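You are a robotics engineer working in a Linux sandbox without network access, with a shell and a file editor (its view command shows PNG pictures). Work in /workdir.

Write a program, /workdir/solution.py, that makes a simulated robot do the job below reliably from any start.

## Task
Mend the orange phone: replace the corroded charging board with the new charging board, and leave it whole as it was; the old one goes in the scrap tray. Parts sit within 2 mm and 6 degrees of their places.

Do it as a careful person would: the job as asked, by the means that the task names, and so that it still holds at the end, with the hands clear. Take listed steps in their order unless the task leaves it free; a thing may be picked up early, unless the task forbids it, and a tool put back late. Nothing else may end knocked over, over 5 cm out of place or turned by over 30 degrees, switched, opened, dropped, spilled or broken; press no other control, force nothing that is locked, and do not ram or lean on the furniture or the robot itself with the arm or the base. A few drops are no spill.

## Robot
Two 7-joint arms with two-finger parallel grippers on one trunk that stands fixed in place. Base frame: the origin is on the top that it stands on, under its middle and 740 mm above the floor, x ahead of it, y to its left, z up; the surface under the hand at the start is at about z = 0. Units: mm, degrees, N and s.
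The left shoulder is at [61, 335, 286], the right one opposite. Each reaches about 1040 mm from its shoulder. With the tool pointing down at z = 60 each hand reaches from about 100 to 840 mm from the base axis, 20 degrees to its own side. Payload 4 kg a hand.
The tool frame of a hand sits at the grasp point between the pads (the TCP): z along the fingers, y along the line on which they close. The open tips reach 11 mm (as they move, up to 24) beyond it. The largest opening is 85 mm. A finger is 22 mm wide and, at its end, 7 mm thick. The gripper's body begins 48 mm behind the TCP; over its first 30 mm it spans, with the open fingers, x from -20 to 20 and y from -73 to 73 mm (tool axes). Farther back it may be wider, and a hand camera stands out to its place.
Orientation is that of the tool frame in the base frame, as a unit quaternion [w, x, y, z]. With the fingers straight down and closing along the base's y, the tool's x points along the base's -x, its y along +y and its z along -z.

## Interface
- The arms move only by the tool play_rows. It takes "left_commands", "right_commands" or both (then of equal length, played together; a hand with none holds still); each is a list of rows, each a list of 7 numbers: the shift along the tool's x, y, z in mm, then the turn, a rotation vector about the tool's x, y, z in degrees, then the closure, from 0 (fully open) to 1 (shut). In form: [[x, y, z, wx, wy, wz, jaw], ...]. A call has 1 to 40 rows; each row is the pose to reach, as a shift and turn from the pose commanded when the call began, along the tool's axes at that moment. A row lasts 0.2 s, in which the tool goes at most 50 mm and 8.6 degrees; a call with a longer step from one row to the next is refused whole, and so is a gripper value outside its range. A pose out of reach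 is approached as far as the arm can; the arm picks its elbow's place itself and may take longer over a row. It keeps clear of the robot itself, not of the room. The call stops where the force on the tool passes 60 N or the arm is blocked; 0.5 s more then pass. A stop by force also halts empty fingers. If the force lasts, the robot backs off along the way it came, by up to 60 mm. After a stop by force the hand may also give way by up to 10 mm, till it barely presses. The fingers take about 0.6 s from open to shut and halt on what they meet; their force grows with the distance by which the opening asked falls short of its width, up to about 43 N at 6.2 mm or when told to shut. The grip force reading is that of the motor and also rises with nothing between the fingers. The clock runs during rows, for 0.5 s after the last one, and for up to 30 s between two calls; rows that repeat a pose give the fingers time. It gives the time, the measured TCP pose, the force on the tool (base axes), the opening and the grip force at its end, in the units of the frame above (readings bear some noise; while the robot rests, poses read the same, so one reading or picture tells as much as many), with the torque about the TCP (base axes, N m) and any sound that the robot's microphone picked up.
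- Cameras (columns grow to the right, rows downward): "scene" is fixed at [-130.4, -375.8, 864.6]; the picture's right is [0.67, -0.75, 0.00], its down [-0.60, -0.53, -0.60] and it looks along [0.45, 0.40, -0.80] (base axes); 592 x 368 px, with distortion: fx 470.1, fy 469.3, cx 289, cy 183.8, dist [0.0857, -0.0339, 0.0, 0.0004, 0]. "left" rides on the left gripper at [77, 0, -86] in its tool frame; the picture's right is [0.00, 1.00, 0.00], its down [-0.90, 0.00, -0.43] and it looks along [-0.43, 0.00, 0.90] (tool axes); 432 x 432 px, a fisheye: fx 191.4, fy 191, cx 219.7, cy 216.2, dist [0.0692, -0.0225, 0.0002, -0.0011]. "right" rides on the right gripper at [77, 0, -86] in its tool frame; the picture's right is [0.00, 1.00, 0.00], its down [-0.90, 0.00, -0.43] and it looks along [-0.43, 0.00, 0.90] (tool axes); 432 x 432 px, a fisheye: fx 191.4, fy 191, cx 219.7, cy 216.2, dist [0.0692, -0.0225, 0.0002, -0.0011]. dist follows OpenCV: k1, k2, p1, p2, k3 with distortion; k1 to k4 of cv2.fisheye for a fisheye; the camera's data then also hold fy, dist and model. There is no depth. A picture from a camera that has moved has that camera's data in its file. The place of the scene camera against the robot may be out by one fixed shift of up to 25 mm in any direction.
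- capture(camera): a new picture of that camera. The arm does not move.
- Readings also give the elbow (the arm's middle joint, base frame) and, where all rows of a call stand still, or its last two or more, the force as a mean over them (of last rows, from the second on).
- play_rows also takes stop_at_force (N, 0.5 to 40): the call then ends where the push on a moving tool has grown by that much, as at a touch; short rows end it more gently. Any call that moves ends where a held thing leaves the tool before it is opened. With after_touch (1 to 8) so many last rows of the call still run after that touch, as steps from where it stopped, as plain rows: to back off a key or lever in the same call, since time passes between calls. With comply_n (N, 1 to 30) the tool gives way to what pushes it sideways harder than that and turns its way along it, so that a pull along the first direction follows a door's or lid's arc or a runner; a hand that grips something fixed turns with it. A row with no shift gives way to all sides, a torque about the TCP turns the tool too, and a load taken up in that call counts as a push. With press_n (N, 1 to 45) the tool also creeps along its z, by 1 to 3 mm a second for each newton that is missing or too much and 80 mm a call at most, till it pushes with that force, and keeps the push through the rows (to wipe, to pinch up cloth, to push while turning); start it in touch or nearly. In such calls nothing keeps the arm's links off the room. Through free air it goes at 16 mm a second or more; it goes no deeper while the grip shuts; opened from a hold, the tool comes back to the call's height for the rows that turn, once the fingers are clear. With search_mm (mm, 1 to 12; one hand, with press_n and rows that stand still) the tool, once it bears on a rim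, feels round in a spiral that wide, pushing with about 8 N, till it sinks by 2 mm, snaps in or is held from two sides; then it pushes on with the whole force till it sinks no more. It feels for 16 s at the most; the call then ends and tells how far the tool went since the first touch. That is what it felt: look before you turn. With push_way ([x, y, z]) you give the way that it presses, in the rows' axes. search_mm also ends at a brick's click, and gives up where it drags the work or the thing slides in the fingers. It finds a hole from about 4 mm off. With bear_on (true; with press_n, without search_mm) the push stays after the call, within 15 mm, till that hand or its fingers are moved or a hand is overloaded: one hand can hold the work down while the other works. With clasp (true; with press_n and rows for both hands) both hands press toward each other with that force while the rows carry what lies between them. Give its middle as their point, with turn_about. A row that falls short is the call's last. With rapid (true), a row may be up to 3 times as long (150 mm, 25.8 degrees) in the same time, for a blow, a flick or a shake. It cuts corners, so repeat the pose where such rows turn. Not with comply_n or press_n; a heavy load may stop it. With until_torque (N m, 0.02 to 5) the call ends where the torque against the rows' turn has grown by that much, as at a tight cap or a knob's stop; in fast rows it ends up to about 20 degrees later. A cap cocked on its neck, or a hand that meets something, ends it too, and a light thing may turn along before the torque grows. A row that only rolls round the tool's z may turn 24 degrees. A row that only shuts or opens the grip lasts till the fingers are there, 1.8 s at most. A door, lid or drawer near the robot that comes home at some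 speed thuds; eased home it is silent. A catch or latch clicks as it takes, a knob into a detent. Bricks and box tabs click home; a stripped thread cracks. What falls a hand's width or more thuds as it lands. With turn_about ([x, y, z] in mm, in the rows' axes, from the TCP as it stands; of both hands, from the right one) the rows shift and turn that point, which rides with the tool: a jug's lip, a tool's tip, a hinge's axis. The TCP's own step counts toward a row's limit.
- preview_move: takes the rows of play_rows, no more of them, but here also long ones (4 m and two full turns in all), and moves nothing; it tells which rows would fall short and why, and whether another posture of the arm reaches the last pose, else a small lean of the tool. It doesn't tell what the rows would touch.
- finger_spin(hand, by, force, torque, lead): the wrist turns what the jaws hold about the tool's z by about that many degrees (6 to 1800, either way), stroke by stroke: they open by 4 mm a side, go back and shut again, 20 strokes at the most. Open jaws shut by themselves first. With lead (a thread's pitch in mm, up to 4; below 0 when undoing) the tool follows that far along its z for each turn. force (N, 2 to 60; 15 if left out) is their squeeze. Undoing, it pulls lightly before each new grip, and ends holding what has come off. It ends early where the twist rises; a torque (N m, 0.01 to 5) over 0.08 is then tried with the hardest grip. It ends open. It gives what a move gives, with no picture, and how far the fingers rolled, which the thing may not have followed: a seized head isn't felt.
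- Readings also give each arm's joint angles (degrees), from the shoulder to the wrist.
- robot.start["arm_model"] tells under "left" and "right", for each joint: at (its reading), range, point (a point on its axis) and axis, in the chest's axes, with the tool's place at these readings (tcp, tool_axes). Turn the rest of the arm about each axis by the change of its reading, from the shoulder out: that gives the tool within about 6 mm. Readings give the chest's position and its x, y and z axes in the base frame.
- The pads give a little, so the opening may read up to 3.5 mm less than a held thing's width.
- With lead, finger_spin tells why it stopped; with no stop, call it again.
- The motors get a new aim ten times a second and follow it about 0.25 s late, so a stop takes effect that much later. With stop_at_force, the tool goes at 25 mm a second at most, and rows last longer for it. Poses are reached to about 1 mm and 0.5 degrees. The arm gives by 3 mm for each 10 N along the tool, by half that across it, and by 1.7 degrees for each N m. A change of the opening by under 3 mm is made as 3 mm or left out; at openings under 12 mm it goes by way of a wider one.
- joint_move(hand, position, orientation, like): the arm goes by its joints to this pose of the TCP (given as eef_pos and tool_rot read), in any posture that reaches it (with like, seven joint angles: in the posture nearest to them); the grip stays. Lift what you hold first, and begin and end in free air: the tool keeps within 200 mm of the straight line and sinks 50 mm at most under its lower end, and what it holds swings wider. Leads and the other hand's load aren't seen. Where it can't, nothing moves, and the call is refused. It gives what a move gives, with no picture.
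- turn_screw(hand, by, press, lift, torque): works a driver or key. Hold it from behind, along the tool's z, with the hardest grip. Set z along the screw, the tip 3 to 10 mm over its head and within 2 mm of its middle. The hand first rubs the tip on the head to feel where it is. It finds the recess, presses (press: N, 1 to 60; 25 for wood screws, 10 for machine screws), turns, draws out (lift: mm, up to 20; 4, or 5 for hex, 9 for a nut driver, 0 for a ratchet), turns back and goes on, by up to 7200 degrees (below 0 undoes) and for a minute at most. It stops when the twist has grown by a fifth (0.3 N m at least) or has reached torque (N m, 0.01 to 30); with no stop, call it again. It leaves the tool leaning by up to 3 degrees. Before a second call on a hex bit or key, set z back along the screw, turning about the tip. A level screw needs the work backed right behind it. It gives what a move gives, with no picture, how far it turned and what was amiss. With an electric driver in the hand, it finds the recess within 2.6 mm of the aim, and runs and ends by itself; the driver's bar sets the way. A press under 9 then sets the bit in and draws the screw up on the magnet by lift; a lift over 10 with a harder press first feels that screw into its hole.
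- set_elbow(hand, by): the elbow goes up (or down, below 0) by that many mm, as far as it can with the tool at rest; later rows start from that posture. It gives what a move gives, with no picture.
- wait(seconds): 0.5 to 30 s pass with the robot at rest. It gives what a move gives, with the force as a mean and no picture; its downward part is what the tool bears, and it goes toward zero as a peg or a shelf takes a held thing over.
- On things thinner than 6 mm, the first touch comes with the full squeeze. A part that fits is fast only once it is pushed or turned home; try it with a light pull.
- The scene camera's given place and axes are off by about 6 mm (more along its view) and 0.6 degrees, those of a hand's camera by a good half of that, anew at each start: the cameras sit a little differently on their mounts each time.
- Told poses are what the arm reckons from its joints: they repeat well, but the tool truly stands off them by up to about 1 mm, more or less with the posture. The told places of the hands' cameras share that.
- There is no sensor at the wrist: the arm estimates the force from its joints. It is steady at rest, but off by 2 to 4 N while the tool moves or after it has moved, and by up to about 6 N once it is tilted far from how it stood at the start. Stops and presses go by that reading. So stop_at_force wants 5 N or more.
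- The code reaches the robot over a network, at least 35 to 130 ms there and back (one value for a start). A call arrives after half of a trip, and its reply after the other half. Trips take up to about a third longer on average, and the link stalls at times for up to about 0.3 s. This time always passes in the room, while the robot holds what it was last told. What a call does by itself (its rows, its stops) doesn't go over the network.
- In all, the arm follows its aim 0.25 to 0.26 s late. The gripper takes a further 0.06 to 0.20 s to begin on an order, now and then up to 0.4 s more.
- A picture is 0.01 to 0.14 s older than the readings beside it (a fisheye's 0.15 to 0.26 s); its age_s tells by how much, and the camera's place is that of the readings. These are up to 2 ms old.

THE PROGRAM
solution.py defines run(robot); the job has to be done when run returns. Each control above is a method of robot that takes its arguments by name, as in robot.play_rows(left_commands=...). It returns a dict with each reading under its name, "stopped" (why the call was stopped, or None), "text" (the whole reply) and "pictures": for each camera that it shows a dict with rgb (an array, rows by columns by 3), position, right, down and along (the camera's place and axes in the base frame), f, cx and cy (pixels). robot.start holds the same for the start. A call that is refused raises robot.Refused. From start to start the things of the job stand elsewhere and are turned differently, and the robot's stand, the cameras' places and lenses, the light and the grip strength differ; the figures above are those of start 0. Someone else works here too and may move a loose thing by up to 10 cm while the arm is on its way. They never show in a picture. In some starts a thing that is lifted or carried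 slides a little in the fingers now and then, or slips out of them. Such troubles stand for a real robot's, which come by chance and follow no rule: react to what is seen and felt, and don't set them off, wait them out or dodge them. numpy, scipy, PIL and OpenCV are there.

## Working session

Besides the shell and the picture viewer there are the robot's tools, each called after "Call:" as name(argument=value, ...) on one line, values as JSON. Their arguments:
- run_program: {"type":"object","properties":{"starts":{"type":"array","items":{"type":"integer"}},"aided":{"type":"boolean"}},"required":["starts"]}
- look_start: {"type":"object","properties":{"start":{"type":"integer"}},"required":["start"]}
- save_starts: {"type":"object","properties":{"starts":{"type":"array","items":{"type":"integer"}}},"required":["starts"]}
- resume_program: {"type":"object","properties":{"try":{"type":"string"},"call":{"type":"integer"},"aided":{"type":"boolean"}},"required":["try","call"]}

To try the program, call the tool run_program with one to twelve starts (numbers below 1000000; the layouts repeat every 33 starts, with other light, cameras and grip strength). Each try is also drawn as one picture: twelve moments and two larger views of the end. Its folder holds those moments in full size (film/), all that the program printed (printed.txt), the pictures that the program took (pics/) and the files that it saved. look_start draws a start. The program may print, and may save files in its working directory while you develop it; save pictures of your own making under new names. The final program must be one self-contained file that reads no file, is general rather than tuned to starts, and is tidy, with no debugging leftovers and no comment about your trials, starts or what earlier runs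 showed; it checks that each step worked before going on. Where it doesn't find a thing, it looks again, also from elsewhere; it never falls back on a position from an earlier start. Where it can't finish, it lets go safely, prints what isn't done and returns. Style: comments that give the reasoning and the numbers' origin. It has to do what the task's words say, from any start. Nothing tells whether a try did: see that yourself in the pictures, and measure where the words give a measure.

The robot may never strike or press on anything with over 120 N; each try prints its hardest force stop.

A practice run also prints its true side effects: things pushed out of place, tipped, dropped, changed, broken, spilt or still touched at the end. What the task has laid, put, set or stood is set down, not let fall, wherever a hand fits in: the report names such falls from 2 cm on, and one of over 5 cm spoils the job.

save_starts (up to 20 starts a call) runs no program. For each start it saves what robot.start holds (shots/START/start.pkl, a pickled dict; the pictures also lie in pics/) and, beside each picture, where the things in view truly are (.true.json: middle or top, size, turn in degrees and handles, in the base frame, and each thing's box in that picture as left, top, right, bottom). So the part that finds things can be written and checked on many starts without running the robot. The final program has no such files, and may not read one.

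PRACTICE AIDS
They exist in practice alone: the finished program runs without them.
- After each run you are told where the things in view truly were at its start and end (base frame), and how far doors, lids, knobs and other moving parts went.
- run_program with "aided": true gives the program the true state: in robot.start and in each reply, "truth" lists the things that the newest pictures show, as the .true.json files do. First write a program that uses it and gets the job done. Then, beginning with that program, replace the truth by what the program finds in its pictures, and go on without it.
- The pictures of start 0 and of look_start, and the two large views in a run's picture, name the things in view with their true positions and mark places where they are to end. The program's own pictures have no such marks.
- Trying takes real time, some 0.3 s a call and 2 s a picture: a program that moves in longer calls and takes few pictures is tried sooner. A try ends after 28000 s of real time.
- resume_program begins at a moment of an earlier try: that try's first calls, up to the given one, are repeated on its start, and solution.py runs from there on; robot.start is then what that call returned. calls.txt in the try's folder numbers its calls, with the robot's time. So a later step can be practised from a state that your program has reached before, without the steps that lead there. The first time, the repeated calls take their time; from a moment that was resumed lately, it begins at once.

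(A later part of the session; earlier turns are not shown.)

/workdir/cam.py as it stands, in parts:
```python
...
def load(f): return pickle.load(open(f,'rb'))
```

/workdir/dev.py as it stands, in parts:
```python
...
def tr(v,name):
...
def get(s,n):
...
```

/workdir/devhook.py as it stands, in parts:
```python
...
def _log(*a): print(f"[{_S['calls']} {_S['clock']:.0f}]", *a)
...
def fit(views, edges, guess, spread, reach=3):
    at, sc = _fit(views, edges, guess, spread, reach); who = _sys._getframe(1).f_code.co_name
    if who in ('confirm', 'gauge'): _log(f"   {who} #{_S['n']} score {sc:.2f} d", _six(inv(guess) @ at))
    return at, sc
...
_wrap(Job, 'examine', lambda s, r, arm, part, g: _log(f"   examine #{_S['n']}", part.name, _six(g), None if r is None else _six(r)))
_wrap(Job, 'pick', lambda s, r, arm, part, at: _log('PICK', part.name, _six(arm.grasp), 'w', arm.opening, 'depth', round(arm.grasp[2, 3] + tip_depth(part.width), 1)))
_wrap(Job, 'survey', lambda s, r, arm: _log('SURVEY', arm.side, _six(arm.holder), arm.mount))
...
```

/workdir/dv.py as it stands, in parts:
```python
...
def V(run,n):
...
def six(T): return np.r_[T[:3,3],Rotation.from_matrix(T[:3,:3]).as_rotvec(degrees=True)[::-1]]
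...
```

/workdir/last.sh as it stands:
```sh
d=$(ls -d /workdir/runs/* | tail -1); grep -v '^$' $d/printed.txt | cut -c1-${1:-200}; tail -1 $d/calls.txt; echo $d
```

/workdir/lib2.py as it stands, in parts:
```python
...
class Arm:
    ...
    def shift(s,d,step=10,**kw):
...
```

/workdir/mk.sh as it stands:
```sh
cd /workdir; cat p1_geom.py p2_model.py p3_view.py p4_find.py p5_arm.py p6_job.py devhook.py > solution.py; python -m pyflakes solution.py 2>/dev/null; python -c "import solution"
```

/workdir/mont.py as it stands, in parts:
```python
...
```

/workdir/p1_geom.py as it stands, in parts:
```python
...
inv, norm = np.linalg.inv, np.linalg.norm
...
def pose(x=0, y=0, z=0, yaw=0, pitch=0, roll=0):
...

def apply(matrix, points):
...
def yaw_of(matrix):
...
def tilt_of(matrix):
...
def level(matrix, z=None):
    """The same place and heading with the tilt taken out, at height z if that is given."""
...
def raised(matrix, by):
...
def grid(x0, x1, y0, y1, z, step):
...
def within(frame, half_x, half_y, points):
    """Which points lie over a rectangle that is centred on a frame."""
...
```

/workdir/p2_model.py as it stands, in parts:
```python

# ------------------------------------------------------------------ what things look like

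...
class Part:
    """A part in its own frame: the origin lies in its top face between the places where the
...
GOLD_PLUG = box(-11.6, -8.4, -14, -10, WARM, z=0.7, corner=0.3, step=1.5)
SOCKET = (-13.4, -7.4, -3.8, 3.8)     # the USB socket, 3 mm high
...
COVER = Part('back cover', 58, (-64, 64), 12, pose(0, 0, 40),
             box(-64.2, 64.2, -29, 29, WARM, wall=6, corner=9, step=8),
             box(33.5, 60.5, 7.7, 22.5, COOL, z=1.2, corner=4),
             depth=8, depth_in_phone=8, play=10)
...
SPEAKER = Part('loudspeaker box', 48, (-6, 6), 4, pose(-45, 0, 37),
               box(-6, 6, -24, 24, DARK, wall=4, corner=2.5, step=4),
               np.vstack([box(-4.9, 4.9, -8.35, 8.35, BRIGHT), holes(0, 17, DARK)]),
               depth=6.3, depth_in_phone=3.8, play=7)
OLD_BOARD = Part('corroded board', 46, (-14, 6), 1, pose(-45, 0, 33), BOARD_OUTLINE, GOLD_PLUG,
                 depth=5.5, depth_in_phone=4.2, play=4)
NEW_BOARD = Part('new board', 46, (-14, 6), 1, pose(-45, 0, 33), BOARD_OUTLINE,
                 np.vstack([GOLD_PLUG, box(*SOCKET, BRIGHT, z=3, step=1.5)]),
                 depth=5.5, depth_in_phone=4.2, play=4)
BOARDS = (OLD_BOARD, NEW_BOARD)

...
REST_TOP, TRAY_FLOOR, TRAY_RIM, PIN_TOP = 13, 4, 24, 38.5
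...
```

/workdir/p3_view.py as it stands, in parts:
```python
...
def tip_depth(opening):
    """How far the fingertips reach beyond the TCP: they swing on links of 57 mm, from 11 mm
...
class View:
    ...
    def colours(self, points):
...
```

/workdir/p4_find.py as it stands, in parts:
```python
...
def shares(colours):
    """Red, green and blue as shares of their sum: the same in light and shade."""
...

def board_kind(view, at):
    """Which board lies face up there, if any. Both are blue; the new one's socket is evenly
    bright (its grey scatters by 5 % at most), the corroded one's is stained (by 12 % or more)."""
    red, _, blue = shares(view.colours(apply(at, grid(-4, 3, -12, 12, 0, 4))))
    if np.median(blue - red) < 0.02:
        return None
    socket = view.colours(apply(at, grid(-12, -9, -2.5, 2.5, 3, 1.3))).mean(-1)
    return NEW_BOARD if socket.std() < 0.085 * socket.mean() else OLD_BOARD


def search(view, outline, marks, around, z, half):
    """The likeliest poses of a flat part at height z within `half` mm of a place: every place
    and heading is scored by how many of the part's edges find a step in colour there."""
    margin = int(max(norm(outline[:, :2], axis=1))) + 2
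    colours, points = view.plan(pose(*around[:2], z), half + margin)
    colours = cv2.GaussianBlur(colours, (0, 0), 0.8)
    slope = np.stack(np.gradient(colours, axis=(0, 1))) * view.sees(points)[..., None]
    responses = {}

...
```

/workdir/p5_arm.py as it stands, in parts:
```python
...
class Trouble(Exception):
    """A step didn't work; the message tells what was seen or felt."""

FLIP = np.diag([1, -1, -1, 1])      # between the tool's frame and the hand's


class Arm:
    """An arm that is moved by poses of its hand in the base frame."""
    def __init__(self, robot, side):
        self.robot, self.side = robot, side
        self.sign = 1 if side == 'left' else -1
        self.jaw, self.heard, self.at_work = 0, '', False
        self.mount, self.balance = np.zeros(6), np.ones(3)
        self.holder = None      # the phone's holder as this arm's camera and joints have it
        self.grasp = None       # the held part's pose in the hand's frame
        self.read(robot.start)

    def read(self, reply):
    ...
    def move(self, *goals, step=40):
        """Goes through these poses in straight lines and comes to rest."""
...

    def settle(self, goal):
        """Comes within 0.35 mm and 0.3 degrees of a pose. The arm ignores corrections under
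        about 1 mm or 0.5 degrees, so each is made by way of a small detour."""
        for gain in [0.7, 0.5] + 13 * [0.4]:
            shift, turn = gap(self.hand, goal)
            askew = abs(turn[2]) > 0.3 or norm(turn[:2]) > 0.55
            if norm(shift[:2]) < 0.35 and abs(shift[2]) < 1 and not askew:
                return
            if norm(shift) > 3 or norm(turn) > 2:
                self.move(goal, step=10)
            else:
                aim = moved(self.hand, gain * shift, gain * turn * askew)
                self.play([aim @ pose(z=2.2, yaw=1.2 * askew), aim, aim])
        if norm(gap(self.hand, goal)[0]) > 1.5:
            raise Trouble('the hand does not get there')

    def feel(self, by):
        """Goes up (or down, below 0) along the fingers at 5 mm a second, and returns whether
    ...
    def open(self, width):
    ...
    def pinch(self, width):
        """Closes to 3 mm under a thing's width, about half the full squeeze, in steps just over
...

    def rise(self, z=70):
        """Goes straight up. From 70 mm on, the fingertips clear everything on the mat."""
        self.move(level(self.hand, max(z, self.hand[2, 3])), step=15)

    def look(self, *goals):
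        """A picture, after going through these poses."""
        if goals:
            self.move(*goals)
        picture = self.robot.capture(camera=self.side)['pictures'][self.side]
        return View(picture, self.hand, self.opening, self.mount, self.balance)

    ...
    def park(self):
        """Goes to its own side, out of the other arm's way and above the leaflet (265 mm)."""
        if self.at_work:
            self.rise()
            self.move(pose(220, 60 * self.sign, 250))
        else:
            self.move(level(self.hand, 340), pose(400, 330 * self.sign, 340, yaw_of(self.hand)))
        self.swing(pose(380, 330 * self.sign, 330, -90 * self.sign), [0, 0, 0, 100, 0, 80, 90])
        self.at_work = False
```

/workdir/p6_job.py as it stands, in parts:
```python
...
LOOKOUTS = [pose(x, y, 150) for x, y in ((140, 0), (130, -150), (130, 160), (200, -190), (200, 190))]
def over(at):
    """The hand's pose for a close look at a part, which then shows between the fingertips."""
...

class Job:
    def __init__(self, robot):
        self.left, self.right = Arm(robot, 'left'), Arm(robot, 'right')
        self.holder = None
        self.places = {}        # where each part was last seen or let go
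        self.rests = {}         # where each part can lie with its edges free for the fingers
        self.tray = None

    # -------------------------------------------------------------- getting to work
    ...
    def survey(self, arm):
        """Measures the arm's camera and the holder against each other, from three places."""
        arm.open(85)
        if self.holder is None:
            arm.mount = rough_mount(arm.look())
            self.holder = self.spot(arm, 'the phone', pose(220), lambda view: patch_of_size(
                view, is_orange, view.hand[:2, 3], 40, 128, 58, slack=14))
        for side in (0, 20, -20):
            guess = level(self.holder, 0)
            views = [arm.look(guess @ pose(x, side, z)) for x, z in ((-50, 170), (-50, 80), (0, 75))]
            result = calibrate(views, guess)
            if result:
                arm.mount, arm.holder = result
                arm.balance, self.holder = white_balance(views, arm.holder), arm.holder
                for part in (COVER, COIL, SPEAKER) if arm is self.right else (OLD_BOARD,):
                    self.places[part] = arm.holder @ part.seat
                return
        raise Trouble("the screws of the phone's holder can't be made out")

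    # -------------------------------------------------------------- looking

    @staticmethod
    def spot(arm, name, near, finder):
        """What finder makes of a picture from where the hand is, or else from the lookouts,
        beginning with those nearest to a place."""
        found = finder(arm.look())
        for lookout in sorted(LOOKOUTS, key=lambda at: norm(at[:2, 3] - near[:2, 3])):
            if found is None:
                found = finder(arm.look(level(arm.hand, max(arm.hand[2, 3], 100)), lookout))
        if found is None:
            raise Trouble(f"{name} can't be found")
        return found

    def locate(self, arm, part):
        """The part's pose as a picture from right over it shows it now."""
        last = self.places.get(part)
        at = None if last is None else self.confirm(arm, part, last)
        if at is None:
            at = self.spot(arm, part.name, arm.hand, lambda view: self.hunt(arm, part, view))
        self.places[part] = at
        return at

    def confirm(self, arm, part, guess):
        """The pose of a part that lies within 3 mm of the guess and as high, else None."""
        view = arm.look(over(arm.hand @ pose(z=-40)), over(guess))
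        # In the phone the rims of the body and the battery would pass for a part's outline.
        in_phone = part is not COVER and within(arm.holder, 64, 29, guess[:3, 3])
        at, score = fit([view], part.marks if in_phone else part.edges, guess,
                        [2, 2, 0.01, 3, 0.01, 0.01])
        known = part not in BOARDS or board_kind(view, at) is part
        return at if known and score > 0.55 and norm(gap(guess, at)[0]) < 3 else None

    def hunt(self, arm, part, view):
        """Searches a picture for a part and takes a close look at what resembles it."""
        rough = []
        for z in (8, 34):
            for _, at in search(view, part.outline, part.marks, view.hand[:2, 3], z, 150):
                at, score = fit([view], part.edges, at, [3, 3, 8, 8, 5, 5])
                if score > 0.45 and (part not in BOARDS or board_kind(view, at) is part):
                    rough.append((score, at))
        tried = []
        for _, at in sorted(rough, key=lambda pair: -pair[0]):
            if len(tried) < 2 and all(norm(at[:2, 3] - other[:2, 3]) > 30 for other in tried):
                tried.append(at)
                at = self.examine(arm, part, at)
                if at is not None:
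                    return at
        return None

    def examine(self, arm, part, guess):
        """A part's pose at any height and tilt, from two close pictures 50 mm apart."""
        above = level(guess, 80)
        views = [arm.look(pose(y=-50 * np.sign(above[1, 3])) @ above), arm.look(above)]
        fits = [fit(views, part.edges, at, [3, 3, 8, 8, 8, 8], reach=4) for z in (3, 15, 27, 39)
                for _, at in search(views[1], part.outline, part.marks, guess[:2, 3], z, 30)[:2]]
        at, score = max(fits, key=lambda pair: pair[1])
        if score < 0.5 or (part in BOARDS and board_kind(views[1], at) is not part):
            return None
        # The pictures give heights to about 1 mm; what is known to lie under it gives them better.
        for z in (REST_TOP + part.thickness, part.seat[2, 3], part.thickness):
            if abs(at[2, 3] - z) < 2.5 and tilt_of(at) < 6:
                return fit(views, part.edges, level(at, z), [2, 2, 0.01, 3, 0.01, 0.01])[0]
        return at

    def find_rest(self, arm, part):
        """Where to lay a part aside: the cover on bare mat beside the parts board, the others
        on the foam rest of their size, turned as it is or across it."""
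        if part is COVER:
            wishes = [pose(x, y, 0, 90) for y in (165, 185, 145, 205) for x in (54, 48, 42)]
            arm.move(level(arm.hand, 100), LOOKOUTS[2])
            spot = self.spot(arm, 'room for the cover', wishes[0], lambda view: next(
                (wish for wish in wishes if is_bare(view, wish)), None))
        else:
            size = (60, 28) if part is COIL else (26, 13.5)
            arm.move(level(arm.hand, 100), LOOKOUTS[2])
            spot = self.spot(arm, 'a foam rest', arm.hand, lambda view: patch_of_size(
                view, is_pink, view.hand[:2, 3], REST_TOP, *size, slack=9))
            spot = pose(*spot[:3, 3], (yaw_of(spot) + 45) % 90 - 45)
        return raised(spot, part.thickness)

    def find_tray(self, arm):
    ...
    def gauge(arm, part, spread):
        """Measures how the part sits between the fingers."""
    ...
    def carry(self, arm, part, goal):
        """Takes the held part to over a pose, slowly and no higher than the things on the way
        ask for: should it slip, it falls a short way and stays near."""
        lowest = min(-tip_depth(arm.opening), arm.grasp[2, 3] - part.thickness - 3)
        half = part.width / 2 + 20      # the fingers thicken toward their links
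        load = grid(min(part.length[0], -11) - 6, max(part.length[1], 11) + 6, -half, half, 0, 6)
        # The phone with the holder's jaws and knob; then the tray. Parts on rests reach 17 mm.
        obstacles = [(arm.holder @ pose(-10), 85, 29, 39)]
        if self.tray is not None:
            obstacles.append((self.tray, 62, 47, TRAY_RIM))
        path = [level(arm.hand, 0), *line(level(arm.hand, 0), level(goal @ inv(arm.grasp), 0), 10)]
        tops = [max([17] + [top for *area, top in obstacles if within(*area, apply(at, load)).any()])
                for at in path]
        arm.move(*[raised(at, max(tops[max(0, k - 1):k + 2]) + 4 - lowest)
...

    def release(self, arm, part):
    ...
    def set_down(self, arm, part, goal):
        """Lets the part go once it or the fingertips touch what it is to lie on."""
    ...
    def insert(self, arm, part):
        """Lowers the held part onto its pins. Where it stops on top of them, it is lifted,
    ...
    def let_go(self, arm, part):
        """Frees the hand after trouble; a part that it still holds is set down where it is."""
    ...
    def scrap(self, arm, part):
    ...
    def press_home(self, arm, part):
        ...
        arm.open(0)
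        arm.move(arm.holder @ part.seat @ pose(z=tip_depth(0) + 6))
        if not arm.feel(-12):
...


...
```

View /workdir/v/a.png

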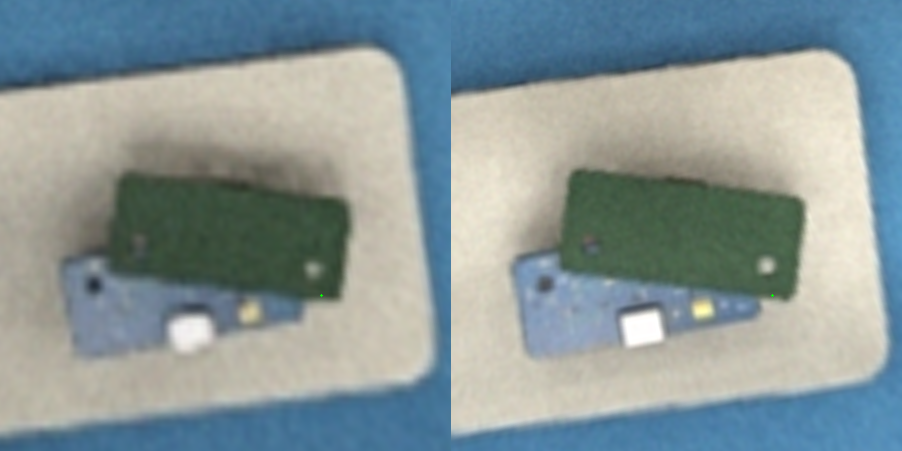

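```bash
cd /workdir && sed -n 88,106p runs/021_start2/calls.txt | tr '\n' ';'; cat > x2.py <<'E'
import pickle
def run(robot):
    a=Arm(robot,'left'); a.jaw=1-50/85
    print(a.hand[:3,3],a.opening)
    def tell(t):
        r=robot.capture(camera='left'); T=[t for t in r['truth'] if t['name'].startswith('corr') and 'centre' in t]
        pickle.dump(dict(pic=r['pictures']['left']),open(t+'.pkl','wb'))
        print(t,a.hand[:3,3],a.opening,[(t['centre'],t['tilt'],t['foot_top_z']) for t in T])
    try:
        a.pinch(46); tell('g'); a.feel(9); tell('l')
        for k in range(5):
            r=robot.wait(seconds=6); a.read(r); print(r['stopped'],r['left_grip_force']); tell(f'w{k}')
        a.move(raised(a.hand,5))
        for k in range(8):
            a.move(pose(y=-15)@a.hand,step=12); tell(f'm{k}')
    except Trouble as e: print(e); tell('x')
    print('\n'*3000)
E
cat p1_geom.py p2_model.py p3_view.py p4_find.py p5_arm.py x2.py > solution.py
```

```text
88 173.8 s play_rows;89 175.1 s play_rows;90 177.5 s play_rows;91 178.5 s play_rows;92 179.8 s play_rows;93 182.4 s play_rows;94 183.6 s play_rows;95 186.3 s play_rows;96 187.6 s play_rows;97 188.6 s play_rows;98 189.8 s play_rows;99 189.9 s capture;100 190.1 s capture;101 194.1 s play_rows;102 194.2 s capture;103 195.4 s play_rows;104 195.6 s capture;105 197.3 s play_rows;106 199.4 s play_rows;
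```

Call:
resume_program(try="021_start2", call=90, aided=true)

```text
start 2: the program ran to its end; ended at 227 s after 30 calls; force stops 0; side effects: none; picture: runs/022_start2/film.png
truly, at the start (base frame, mm): new charging board middle [118.0, -176.0, 15.0], turned -83.0 degrees; phone body middle [187.0, -40.0, 31.0], turned -90.0 degrees; orange back cover middle [187.0, -40.0, 34.0], turned -90.0 degrees; scrap tray top [237.0, -215.0, 4.0], turned -90.0 degrees; leaflet middle [474.0, -70.0, 133.0], turned -89.0 degrees; scrap tray middle [237.0, -215.0, 12.0], turned -90.0 degrees
truly, at the end (base frame, mm): rugged phone battery middle [184.0, -40.0, 32.0], turned -90.0 degrees; new charging board middle [118.0, -176.0, 15.0], turned -81.0 degrees; loudspeaker box middle [208.0, 189.0, 15.0], turned -90.0 degrees; coil plate middle [178.0, 112.0, 14.0], turned -90.0 degrees; phone body middle [187.0, -40.0, 31.0], turned -90.0 degrees; orange back cover middle [54.0, 165.0, 6.0], turned 1.0 degrees; corroded charging board middle [134.0, -157.0, 12.0], turned -79.0 degrees; scrap tray top [237.0, -215.0, 4.0], turned -90.0 degrees; parts board middle [118.0, -176.0, 7.0], turned -83.0 degrees; scrap tray middle [237.0, -215.0, 12.0], turned -90.0 degrees; parts board middle [177.0, 145.0, 7.0], turned -90.0 degrees; leaflet middle [474.0, -70.0, 133.0], turned -89.0 degrees
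```

```bash
cd /workdir && sh last.sh 200
```

```text
[141.4 -40.5  50.5] 50.5
g [141.5 -40.5  51.2] 46.0 [([138.0, -40.0, 34.0], 0, [32.0, 36.0])]
l [141.9 -40.4  59.2] 46.0 [([139.0, -40.0, 42.0], 0, [40.0, 44.0])]
None 16.5
w0 [141.8 -40.3  59. ] 46.0 [([138.0, -40.0, 42.0], 0, [39.0, 44.0])]
None 16.5
w1 [141.8 -40.3  59. ] 46.0 [([138.0, -40.0, 42.0], 0, [39.0, 44.0])]
None 16.0
w2 [141.9 -40.3  59. ] 46.0 [([138.0, -40.0, 42.0], 0, [39.0, 44.0])]
None 16.5
w3 [141.8 -40.3  59. ] 46.0 [([138.0, -40.0, 42.0], 0, [39.0, 44.0])]
None 16.0
w4 [141.8 -40.2  59. ] 46.0 [([138.0, -40.0, 42.0], 0, [39.0, 44.0])]
m0 [141.5 -55.8  63.4] 46.0 [([138.0, -56.0, 46.0], 0, [44.0, 49.0])]
m1 [141.6 -70.9  64.1] 46.0 [([138.0, -71.0, 47.0], 0, [44.0, 49.0])]
m2 [141.4 -85.5  64.2] 46.0 [([138.0, -85.0, 47.0], 0, [45.0, 49.0])]
m3 [ 141.4 -100.8   63.3] 46.0 [([138.0, -101.0, 46.0], 0, [44.0, 49.0])]
m4 [ 141.6 -116.1   63.6] 46.0 [([138.0, -116.0, 46.0], 0, [44.0, 49.0])]
m5 [ 141.6 -130.8   63.6] 46.0 [([138.0, -131.0, 46.0], 0, [44.0, 49.0])]
stopped in row 3 (left hand): the held thing left the tool; the commanded pose is now the measured one
x [ 141.6 -145.9   64. ] 40.8 [([134.0, -157.0, 12.0], 28, [5.0, 18.0])]
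120 227.2 s capture
/workdir/runs/022_start2
```

```bash
cd /workdir && ls runs | tail -4 && wc -l p?_*.py && sed -n 1,400p p6_job.py | grep -n "def " && python - <<'E'
import cv2,pickle
from mont import mont
im=pickle.load(open('runs/022_start2/x.pkl','rb'))['pic']['rgb'][::-1,::-1,::-1]
cv2.imwrite('v/a.png',cv2.resize(im[100:330,100:330],None,fx=3,fy=3,interpolation=cv2.INTER_CUBIC))
E
```

```text
021_start7
021_start8
021_start9
022_start2
   83 p1_geom.py
   88 p2_model.py
  205 p3_view.py
  106 p4_find.py
  123 p5_arm.py
  326 p6_job.py
  931 total
9:def over(at):
15:    def __init__(self, robot):
24:    def call(self, arm):
35:    def survey(self, arm):
57:    def spot(arm, name, near, finder):
68:    def locate(self, arm, part):
77:    def confirm(self, arm, part, guess):
87:    def hunt(self, arm, part, view):
104:    def examine(self, arm, part, guess):
119:    def find_rest(self, arm, part):
135:    def find_tray(self, arm):
140:    def seated(arm, part, at):
145:    def rested(self, arm, part, at):
152:    def pick(self, arm, part, at):
178:    def gauge(arm, part, spread):
186:    def carry(self, arm, part, goal):
202:    def release(self, arm, part):
207:    def set_down(self, arm, part, goal):
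215:    def insert(self, arm, part):
235:    def let_go(self, arm, part):
245:    def bring(self, arm, part, arrived, deliver):
263:    def take_out(self, arm, part):
268:    def scrap(self, arm, part):
269:        def deliver(_):
278:    def put_in(self, arm, part):
279:        def deliver(at):
287:    def press_home(self, arm, part):
303:def run(robot):
```

View /workdir/v/a.png

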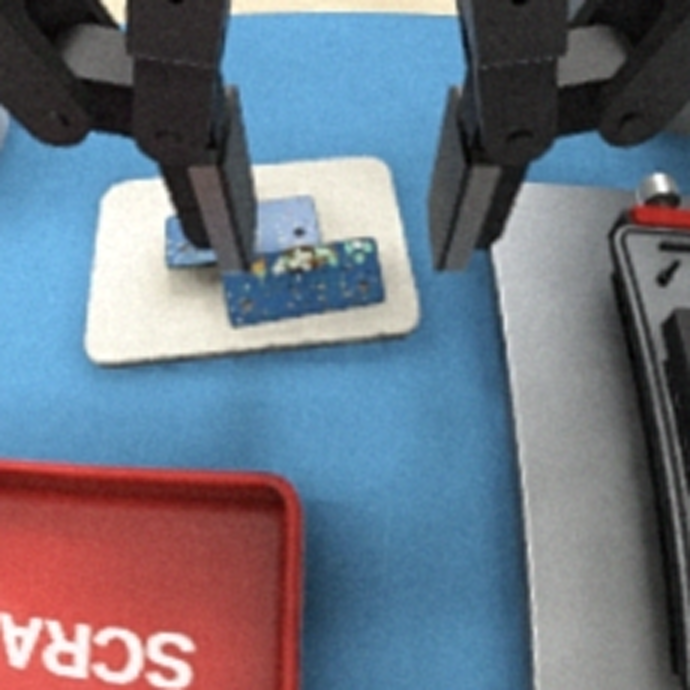

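```bash
cd /workdir && python - <<'E'
def sub(s,a,b):
    assert s.count(a)==1,(s.count(a),a); return s.replace(a,b)
def cut(s,a,b,new):
    i=s.index(a); j=s.index(b,i); return s[:i]+new+s[j:]
s=open('p2_model.py').read()
s=sub(s,"depth_in_phone=3.8","depth_in_phone=3.2")
s=sub(s,"BOARDS = (OLD_BOARD, NEW_BOARD)","""OVERTURNED = Part('corroded board', 46, (-14, 6), 4, pose(-45, 0, 33), BOARD_OUTLINE,
                  BOARD_OUTLINE, depth=5.5, depth_in_phone=5.5, play=10)
BOARDS = (OLD_BOARD, NEW_BOARD, OVERTURNED)""")
open('p2_model.py','w').write(s)

s=open('p4_find.py').read()
s=cut(s,'def board_kind','def search','''def board_kind(view, at):
    """Which board lies there, if any. Both are plain green from below and blue from above. The
    new one's socket is evenly bright (its grey scatters by 5 % at most), the corroded one's is
    stained (by 12 % or more)."""
    face = view.colours(apply(at, grid(-4, 3, -12, 12, 0, 4)))
    socket = view.colours(apply(at, grid(-12, -9, -2.5, 2.5, 3, 1.3)))
    red, green, blue = np.median(shares(face), (1, 2))
    if green - max(red, blue) > 0.04:
        return OVERTURNED if face.mean(-1).std() < 0.12 * face.mean() else None
    if blue - red < 0.02:
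        return None
    if socket.mean(-1).std() > 0.085 * socket.mean():
        return OLD_BOARD
    return NEW_BOARD if socket.mean() > 1.2 * face.mean() else None


''')
open('p4_find.py','w').write(s)

s=open('p5_arm.py').read()
s=sub(s,"def settle(self, goal):","def settle(self, goal, height=1):")
s=sub(s,"abs(shift[2]) < 1 and","abs(shift[2]) < height and")
s=sub(s,'''Comes within 0.35 mm and 0.3 degrees of a pose. The arm ignores corrections under
        about 1 mm or 0.5 degrees, so each is made by way of a small detour.''','''Comes within 0.35 mm (up and down, `height`) and 0.3 degrees of a pose. The arm ignores
        corrections under about 1 mm or 0.5 degrees, so each is made by way of a small detour.''')
s=cut(s,'    def rise(','        picture = self.robot','''    def rise(self):
        self.move(level(self.hand, max(CLEAR, self.hand[2, 3])), step=15)

    def reach(self, goal):
        """Goes to a pose over the top of all that lies on the mat."""
        self.move(*[level(at, max(CLEAR, at[2, 3])) for at in (self.hand, goal)], goal)

    def look(self, goal=None):
        """A picture from where the hand is or from that pose."""
        if goal is not None:
            self.reach(goal)
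''')
s=sub(s,"FLIP = np.diag([1, -1, -1, 1])      # between the tool's frame and the hand's","FLIP = np.diag([1, -1, -1, 1])      # between the tool's frame and the hand's\nCLEAR = 70                          # from this height on, even shut fingers pass over the phone")
s=sub(s,"""            self.rise()
            self.move(pose(220, 60 * self.sign, 250))""","""            self.reach(pose(220, 60 * self.sign, 250))""")
s=sub(s,"        self.read(robot.start)","        self.held_width = 0\n        self.read(robot.start)")
open('p5_arm.py','w').write(s)

s=open('p6_job.py').read()
s=cut(s,'def over(at)','class Job','''def facing(at):
    """That pose or its reverse, whichever suits the hand: its camera must not jut toward the
    mast at the base's origin, so the hand heads ahead, and at the sides somewhat outward."""
    outward = np.degrees(np.arctan2(at[1, 3], at[0, 3])) / 2
    return at if np.cos(np.radians(yaw_of(at) - outward)) > 0 else at @ pose(yaw=180)


''')
s=sub(s,"found = finder(arm.look(level(arm.hand, max(arm.hand[2, 3], 100)), lookout))","found = finder(arm.look(lookout))")
s=sub(s,'''raise Trouble(f"{name} can't be found")''','''raise Lost(f"{name} can't be found")''')
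s=sub(s,"at = self.spot(arm, part.name, arm.hand,","at = self.spot(arm, f'the {part.name}', arm.hand,")
s=sub(s,"view = arm.look(over(arm.hand @ pose(z=-40)), over(guess))","view = arm.look(level(facing(guess), max(CLEAR, guess[2, 3] + 40)))")
s=cut(s,'        above = level(guess, 80)','    def find_rest','''        x, y = guess[:2, 3]
        views = [arm.look(pose(x, y - np.copysign(50, y), 80)), arm.look(pose(x, y, 80))]
        fits = [fit(views, part.edges, at, [3, 3, 8, 8, 10, 10], reach=4) for z in (3, 15, 27, 39)
                for _, at in search(views[1], part.outline, part.marks, (x, y), z, 30)[:2]]
        at, score = max(fits, key=lambda pair: pair[1])
        if score < 0.5 or (part in BOARDS and board_kind(views[1], at) is not part):
            return None
        # The arm's errors leave such heights uncertain by 3 mm and a small part's tilt by 8
        # degrees. Where the part may lie level on its rest or seat, their height is the better.
        for z in (rest_height(part), part.seat[2, 3]):
            if abs(at[2, 3] - z) < 5 and tilt_of(at) < (10 if part in BOARDS else 6):
                flat = fit(views[1:], part.edges, level(at, z), [3, 3, 0.01, 3, 0.01, 0.01], 4)[0]
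                if self.rested(arm, part, flat) or self.seated(arm, part, flat):
                    return flat
        return at

''')
s=s.replace("            arm.move(level(arm.hand, 100), LOOKOUTS[2])\n","")
s=sub(s,"        if part is COVER:\n            wishes","        arm.reach(LOOKOUTS[2])\n        if part is COVER:\n            wishes")
s=cut(s,'    def rested(','    @staticmethod\n    def gauge','''    @staticmethod
    def rested(arm, part, at):
        """Whether a part that is to go into the phone lies level on a rest or, being the cover,
        on the mat. The holder's plate, 186 by 118 mm, is about as high as a rest."""
        return (part not in (OLD_BOARD, OVERTURNED) and abs(at[2, 3] - rest_height(part)) < 0.5
                and tilt_of(at) < 0.5 and not within(arm.holder, 93, 59, at[:3, 3]))

    # -------------------------------------------------------------- handling

    def pick(self, arm, part, at, failures):
        """Grips a part by its side edges and lifts it clear. A board that lies on a bare top
        offers no edges and is taken by its USB socket, 9 mm wide; after two failures with
        one of these grips, the other is tried."""
        seated, rested = self.seated(arm, part, at), self.rested(arm, part, at)
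        loose = not (seated or rested)
        # The height of a loose part is less sure: the fingers feel their way from farther off.
        hover, depth = (30, part.depth + 3) if loose else (4, part.depth)
        if seated:
            depth = part.depth_in_phone - (0.5 * min(failures, 2) if part is SPEAKER else 0)
        by_socket = part in (OLD_BOARD, NEW_BOARD) and loose != (failures % 3 == 2)
        width, play, x = (9, 8, np.mean(SOCKET[:2])) if by_socket else (part.width, part.play, 0)
        grip = at @ pose(x, 0, tip_depth(width))
        if part in (OLD_BOARD, OVERTURNED):
            grip = facing(grip)

        def sunk():
            return -(inv(grip) @ arm.hand)[2, 3]
        arm.open(width + play)
        arm.reach(grip @ pose(z=hover + 6))
        arm.settle(grip @ pose(z=hover))
        arm.feel(sunk() - depth)
        if sunk() > depth + 0.35:
            arm.settle(grip @ pose(z=-depth), height=0.35)
        if sunk() < (-5 if loose or by_socket else 1.5):
            raise Trouble('the fingers are stopped before they reach it')
        arm.heard = ''
        if part is COVER:       # its clips may take more of a pull than a light pinch holds
            arm.open(0)
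        else:
            arm.pinch(width)
        if abs(arm.opening - width) > 1.2:
            raise Trouble(f'the fingers closed to {arm.opening} mm')
        # The fingers centre the part and square it.
        arm.held_width = width
        arm.grasp = pose(*(inv(arm.hand) @ at)[:3, 3] * [1, 0, 1], yaw_of(inv(grip) @ at))
        if rested and not by_socket:
            self.gauge(arm, part, [1.5, 0.2, 0.1, 0.4, 0.2, 0.2])
        if part is COVER:
            arm.move(raised(arm.hand, 12), step=3)
        elif arm.feel(9 if seated else 4):
            raise Trouble("it doesn't come free")
        if part is SPEAKER and seated and fit([arm.look()], GOLD_PLUG, arm.hand @ arm.grasp
                                              @ pose(z=-4), 6 * [0.5], reach=2)[1] > 0.5:
            raise Trouble('the board under it comes along')

''')
s=sub(s,"load = grid(min(part.length[0], -11) - 6, max(part.length[1], 11) + 6, -half, half, 0, 6)","load = apply(arm.grasp, grid(part.length[0] - 11, part.length[1] + 11, -half, half, 0, 6))")
s=cut(s,'    def let_go(','    # ---------------------------------------------------------','''    def let_go(self, arm, part):
        """Frees the hand after trouble; a part that it still holds is set down where it is."""
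        if arm.grasp is not None and arm.opening > arm.held_width - 1.5:
            arm.feel(-60)
            self.release(arm, part)
            return
        if arm.grasp is not None:
            self.places[part] = arm.grasp = None
        arm.open(arm.opening + 7)
        arm.rise()
        arm.open(85)

    def bring(self, arm, part, arrived, deliver):
        """Looks at a part, and takes it on until the look shows it where it belongs."""
        failures = 0
        for _ in range(8):
            at = self.locate(arm, part)
            if arrived(at):
                return
            try:
                self.pick(arm, part, at, failures)
                failures = 0
                deliver(at)
            except Trouble as trouble:
                print(f'{part.name}: {trouble}')
                failures += arm.grasp is None or part is SPEAKER
                self.let_go(arm, part)
        raise Trouble(f"the {part.name} doesn't get to its place")

''')
s=cut(s,'    def scrap(','    def press_home','''    def scrap(self, arm, _):
        def arrived(at):
            if at[2, 3] > TRAY_RIM - 4:
                return False
            self.tray = self.find_tray(arm)
            return within(self.tray, 56, 41, at[:3, 3])

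        def deliver(_):
            for _ in range(3):      # the tray is loose, so it is looked at again on arrival
                goal = pose(*self.tray[:2, 3], TRAY_FLOOR + part.thickness, yaw_of(arm.grasp))
                self.carry(arm, part, goal)
                self.tray = self.find_tray(arm)
                if norm(self.tray[:2, 3] - goal[:2, 3]) < 8:
                    break
            self.set_down(arm, part, goal)
        arm.reach(LOOKOUTS[1])
        self.tray = self.find_tray(arm)
        for part in (OLD_BOARD, OVERTURNED, OLD_BOARD):      # a fall may turn it over
            try:
                return self.bring(arm, part, arrived, deliver)
            except Lost:
                pass
        raise Lost("the corroded board can't be found")

    def put_in(self, arm, part):
        def deliver(at):
            if self.rested(arm, part, at):
                self.rests[part] = at
            if self.rested(arm, part, at) and arm.held_width == part.width:
                self.insert(arm, part)
            else:       # an uncertain grip isn't good enough for the pins
                self.set_down(arm, part, self.rests[part])

        def arrived(at):
            if part not in self.rests and not self.rested(arm, part, at):
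                self.rests[part] = self.find_rest(arm, part)
            return self.seated(arm, part, at)
        self.bring(arm, part, arrived, deliver)

''')
s=sub(s,"        arm.move(arm.holder @ part.seat @ pose(z=tip_depth(0) + 6))","        arm.reach(arm.holder @ part.seat @ pose(z=tip_depth(0) + 6))")
s=sub(s,"views = [arm.look(guess @ pose(x, side, z)) for x, z in ((-50, 170), (-50, 80), (0, 75))]","views = [arm.look(guess @ pose(x, side, z))\n                     for x, z in ((-50, 170), (-50, 80), (0, 75))]")
s=sub(s,"class Job:",'''def rest_height(part):
    """The height of a part's top face when it is laid aside."""
    return part.thickness + (0 if part is COVER else REST_TOP)


class Job:''')
open('p6_job.py','w').write(s)
s=open('p5_arm.py').read()
s=sub(s,'FLIP = np','''class Lost(Trouble):
    """A thing isn't seen from any of the lookouts."""


FLIP = np''')
open('p5_arm.py','w').write(s)
s=open('devhook.py').read()
s=s.replace("lambda s, r, arm, part, at: _log('PICK'","lambda s, r, arm, part, at, f: _log('PICK'").replace("tip_depth(part.width), 1","tip_depth(arm.held_width), 1").replace("if who in ('confirm', 'gauge')","if who in ('confirm', 'gauge', 'pick')")
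open('devhook.py','w').write(s)
E
sh mk.sh
python - <<'E'
from dv import *
# board_kind on known cases
import dev
for s in (0,3,4,5,10,21,22):
    r=[]
    for N,n in [('new charging board','new_far'),('new charging board','new_view'),('new charging board','new_done'),('corroded charging board','old_view'),('corroded charging board','new_far')]:
        v=dev.get(s,n); t=dev.tr(v,N); at=pose(*t['centre'][:2],t['foot_top_z'][0]+1,t['yaw']+90)@pose(4); at=fit([v],OLD_BOARD.edges,at,[1,1,.01,2,.01,.01],2)[0]
        k=board_kind(v,at); k2=board_kind(v,at@pose(-8,yaw=180)); r.append((k and k.name[:3],k2 and k2.name[:3]))
    print(r)
for n in('new_far','new_view'):
    v=dev.get(2,n); 
    for sc,at in search(v,BOARD_OUTLINE,BOARD_OUTLINE,(123,-184),15,100): print(round(sc,2),six(at),board_kind(v,at) is OVERTURNED, round(fit([v],OVERTURNED.edges,at,[3,3,8,8,5,5])[1],2))
E
```

```text
[('new', None), ('new', None), ('cor', None), ('cor', 'cor'), ('cor', None)]
[('new', None), ('new', None), ('new', None), ('cor', None), ('cor', None)]
[('new', None), ('new', None), ('new', None), ('cor', None), ('cor', None)]
[('new', None), ('new', None), ('new', None), ('cor', None), ('cor', None)]
[('new', None), ('new', None), ('cor', None), ('cor', None), ('cor', None)]
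[('new', None), ('new', None), ('new', None), ('cor', 'cor'), ('cor', None)]
[('new', None), ('new', None), ('new', None), ('cor', None), ('cor', None)]
2.0 [ 120.   -185.     15.    170.37    0.      0.  ] True 0.91
2.0 [ 128.   -184.     15.     -4.44    0.      0.  ] True 0.91
1.73 [ 119.   -177.     15.    170.37    0.      0.  ] True 0.82
1.7 [ 128.   -175.     15.     -4.44    0.      0.  ] True 0.82
2.0 [ 119.   -185.     15.    170.37    0.      0.  ] True 0.94
2.0 [ 127.   -187.     15.    -11.85    0.      0.  ] True 0.94
1.79 [ 122.   -177.     15.    170.37    0.      0.  ] True 0.74
1.72 [ 219.   -276.     15.    -93.33   -0.     -0.  ] False 0.93
```

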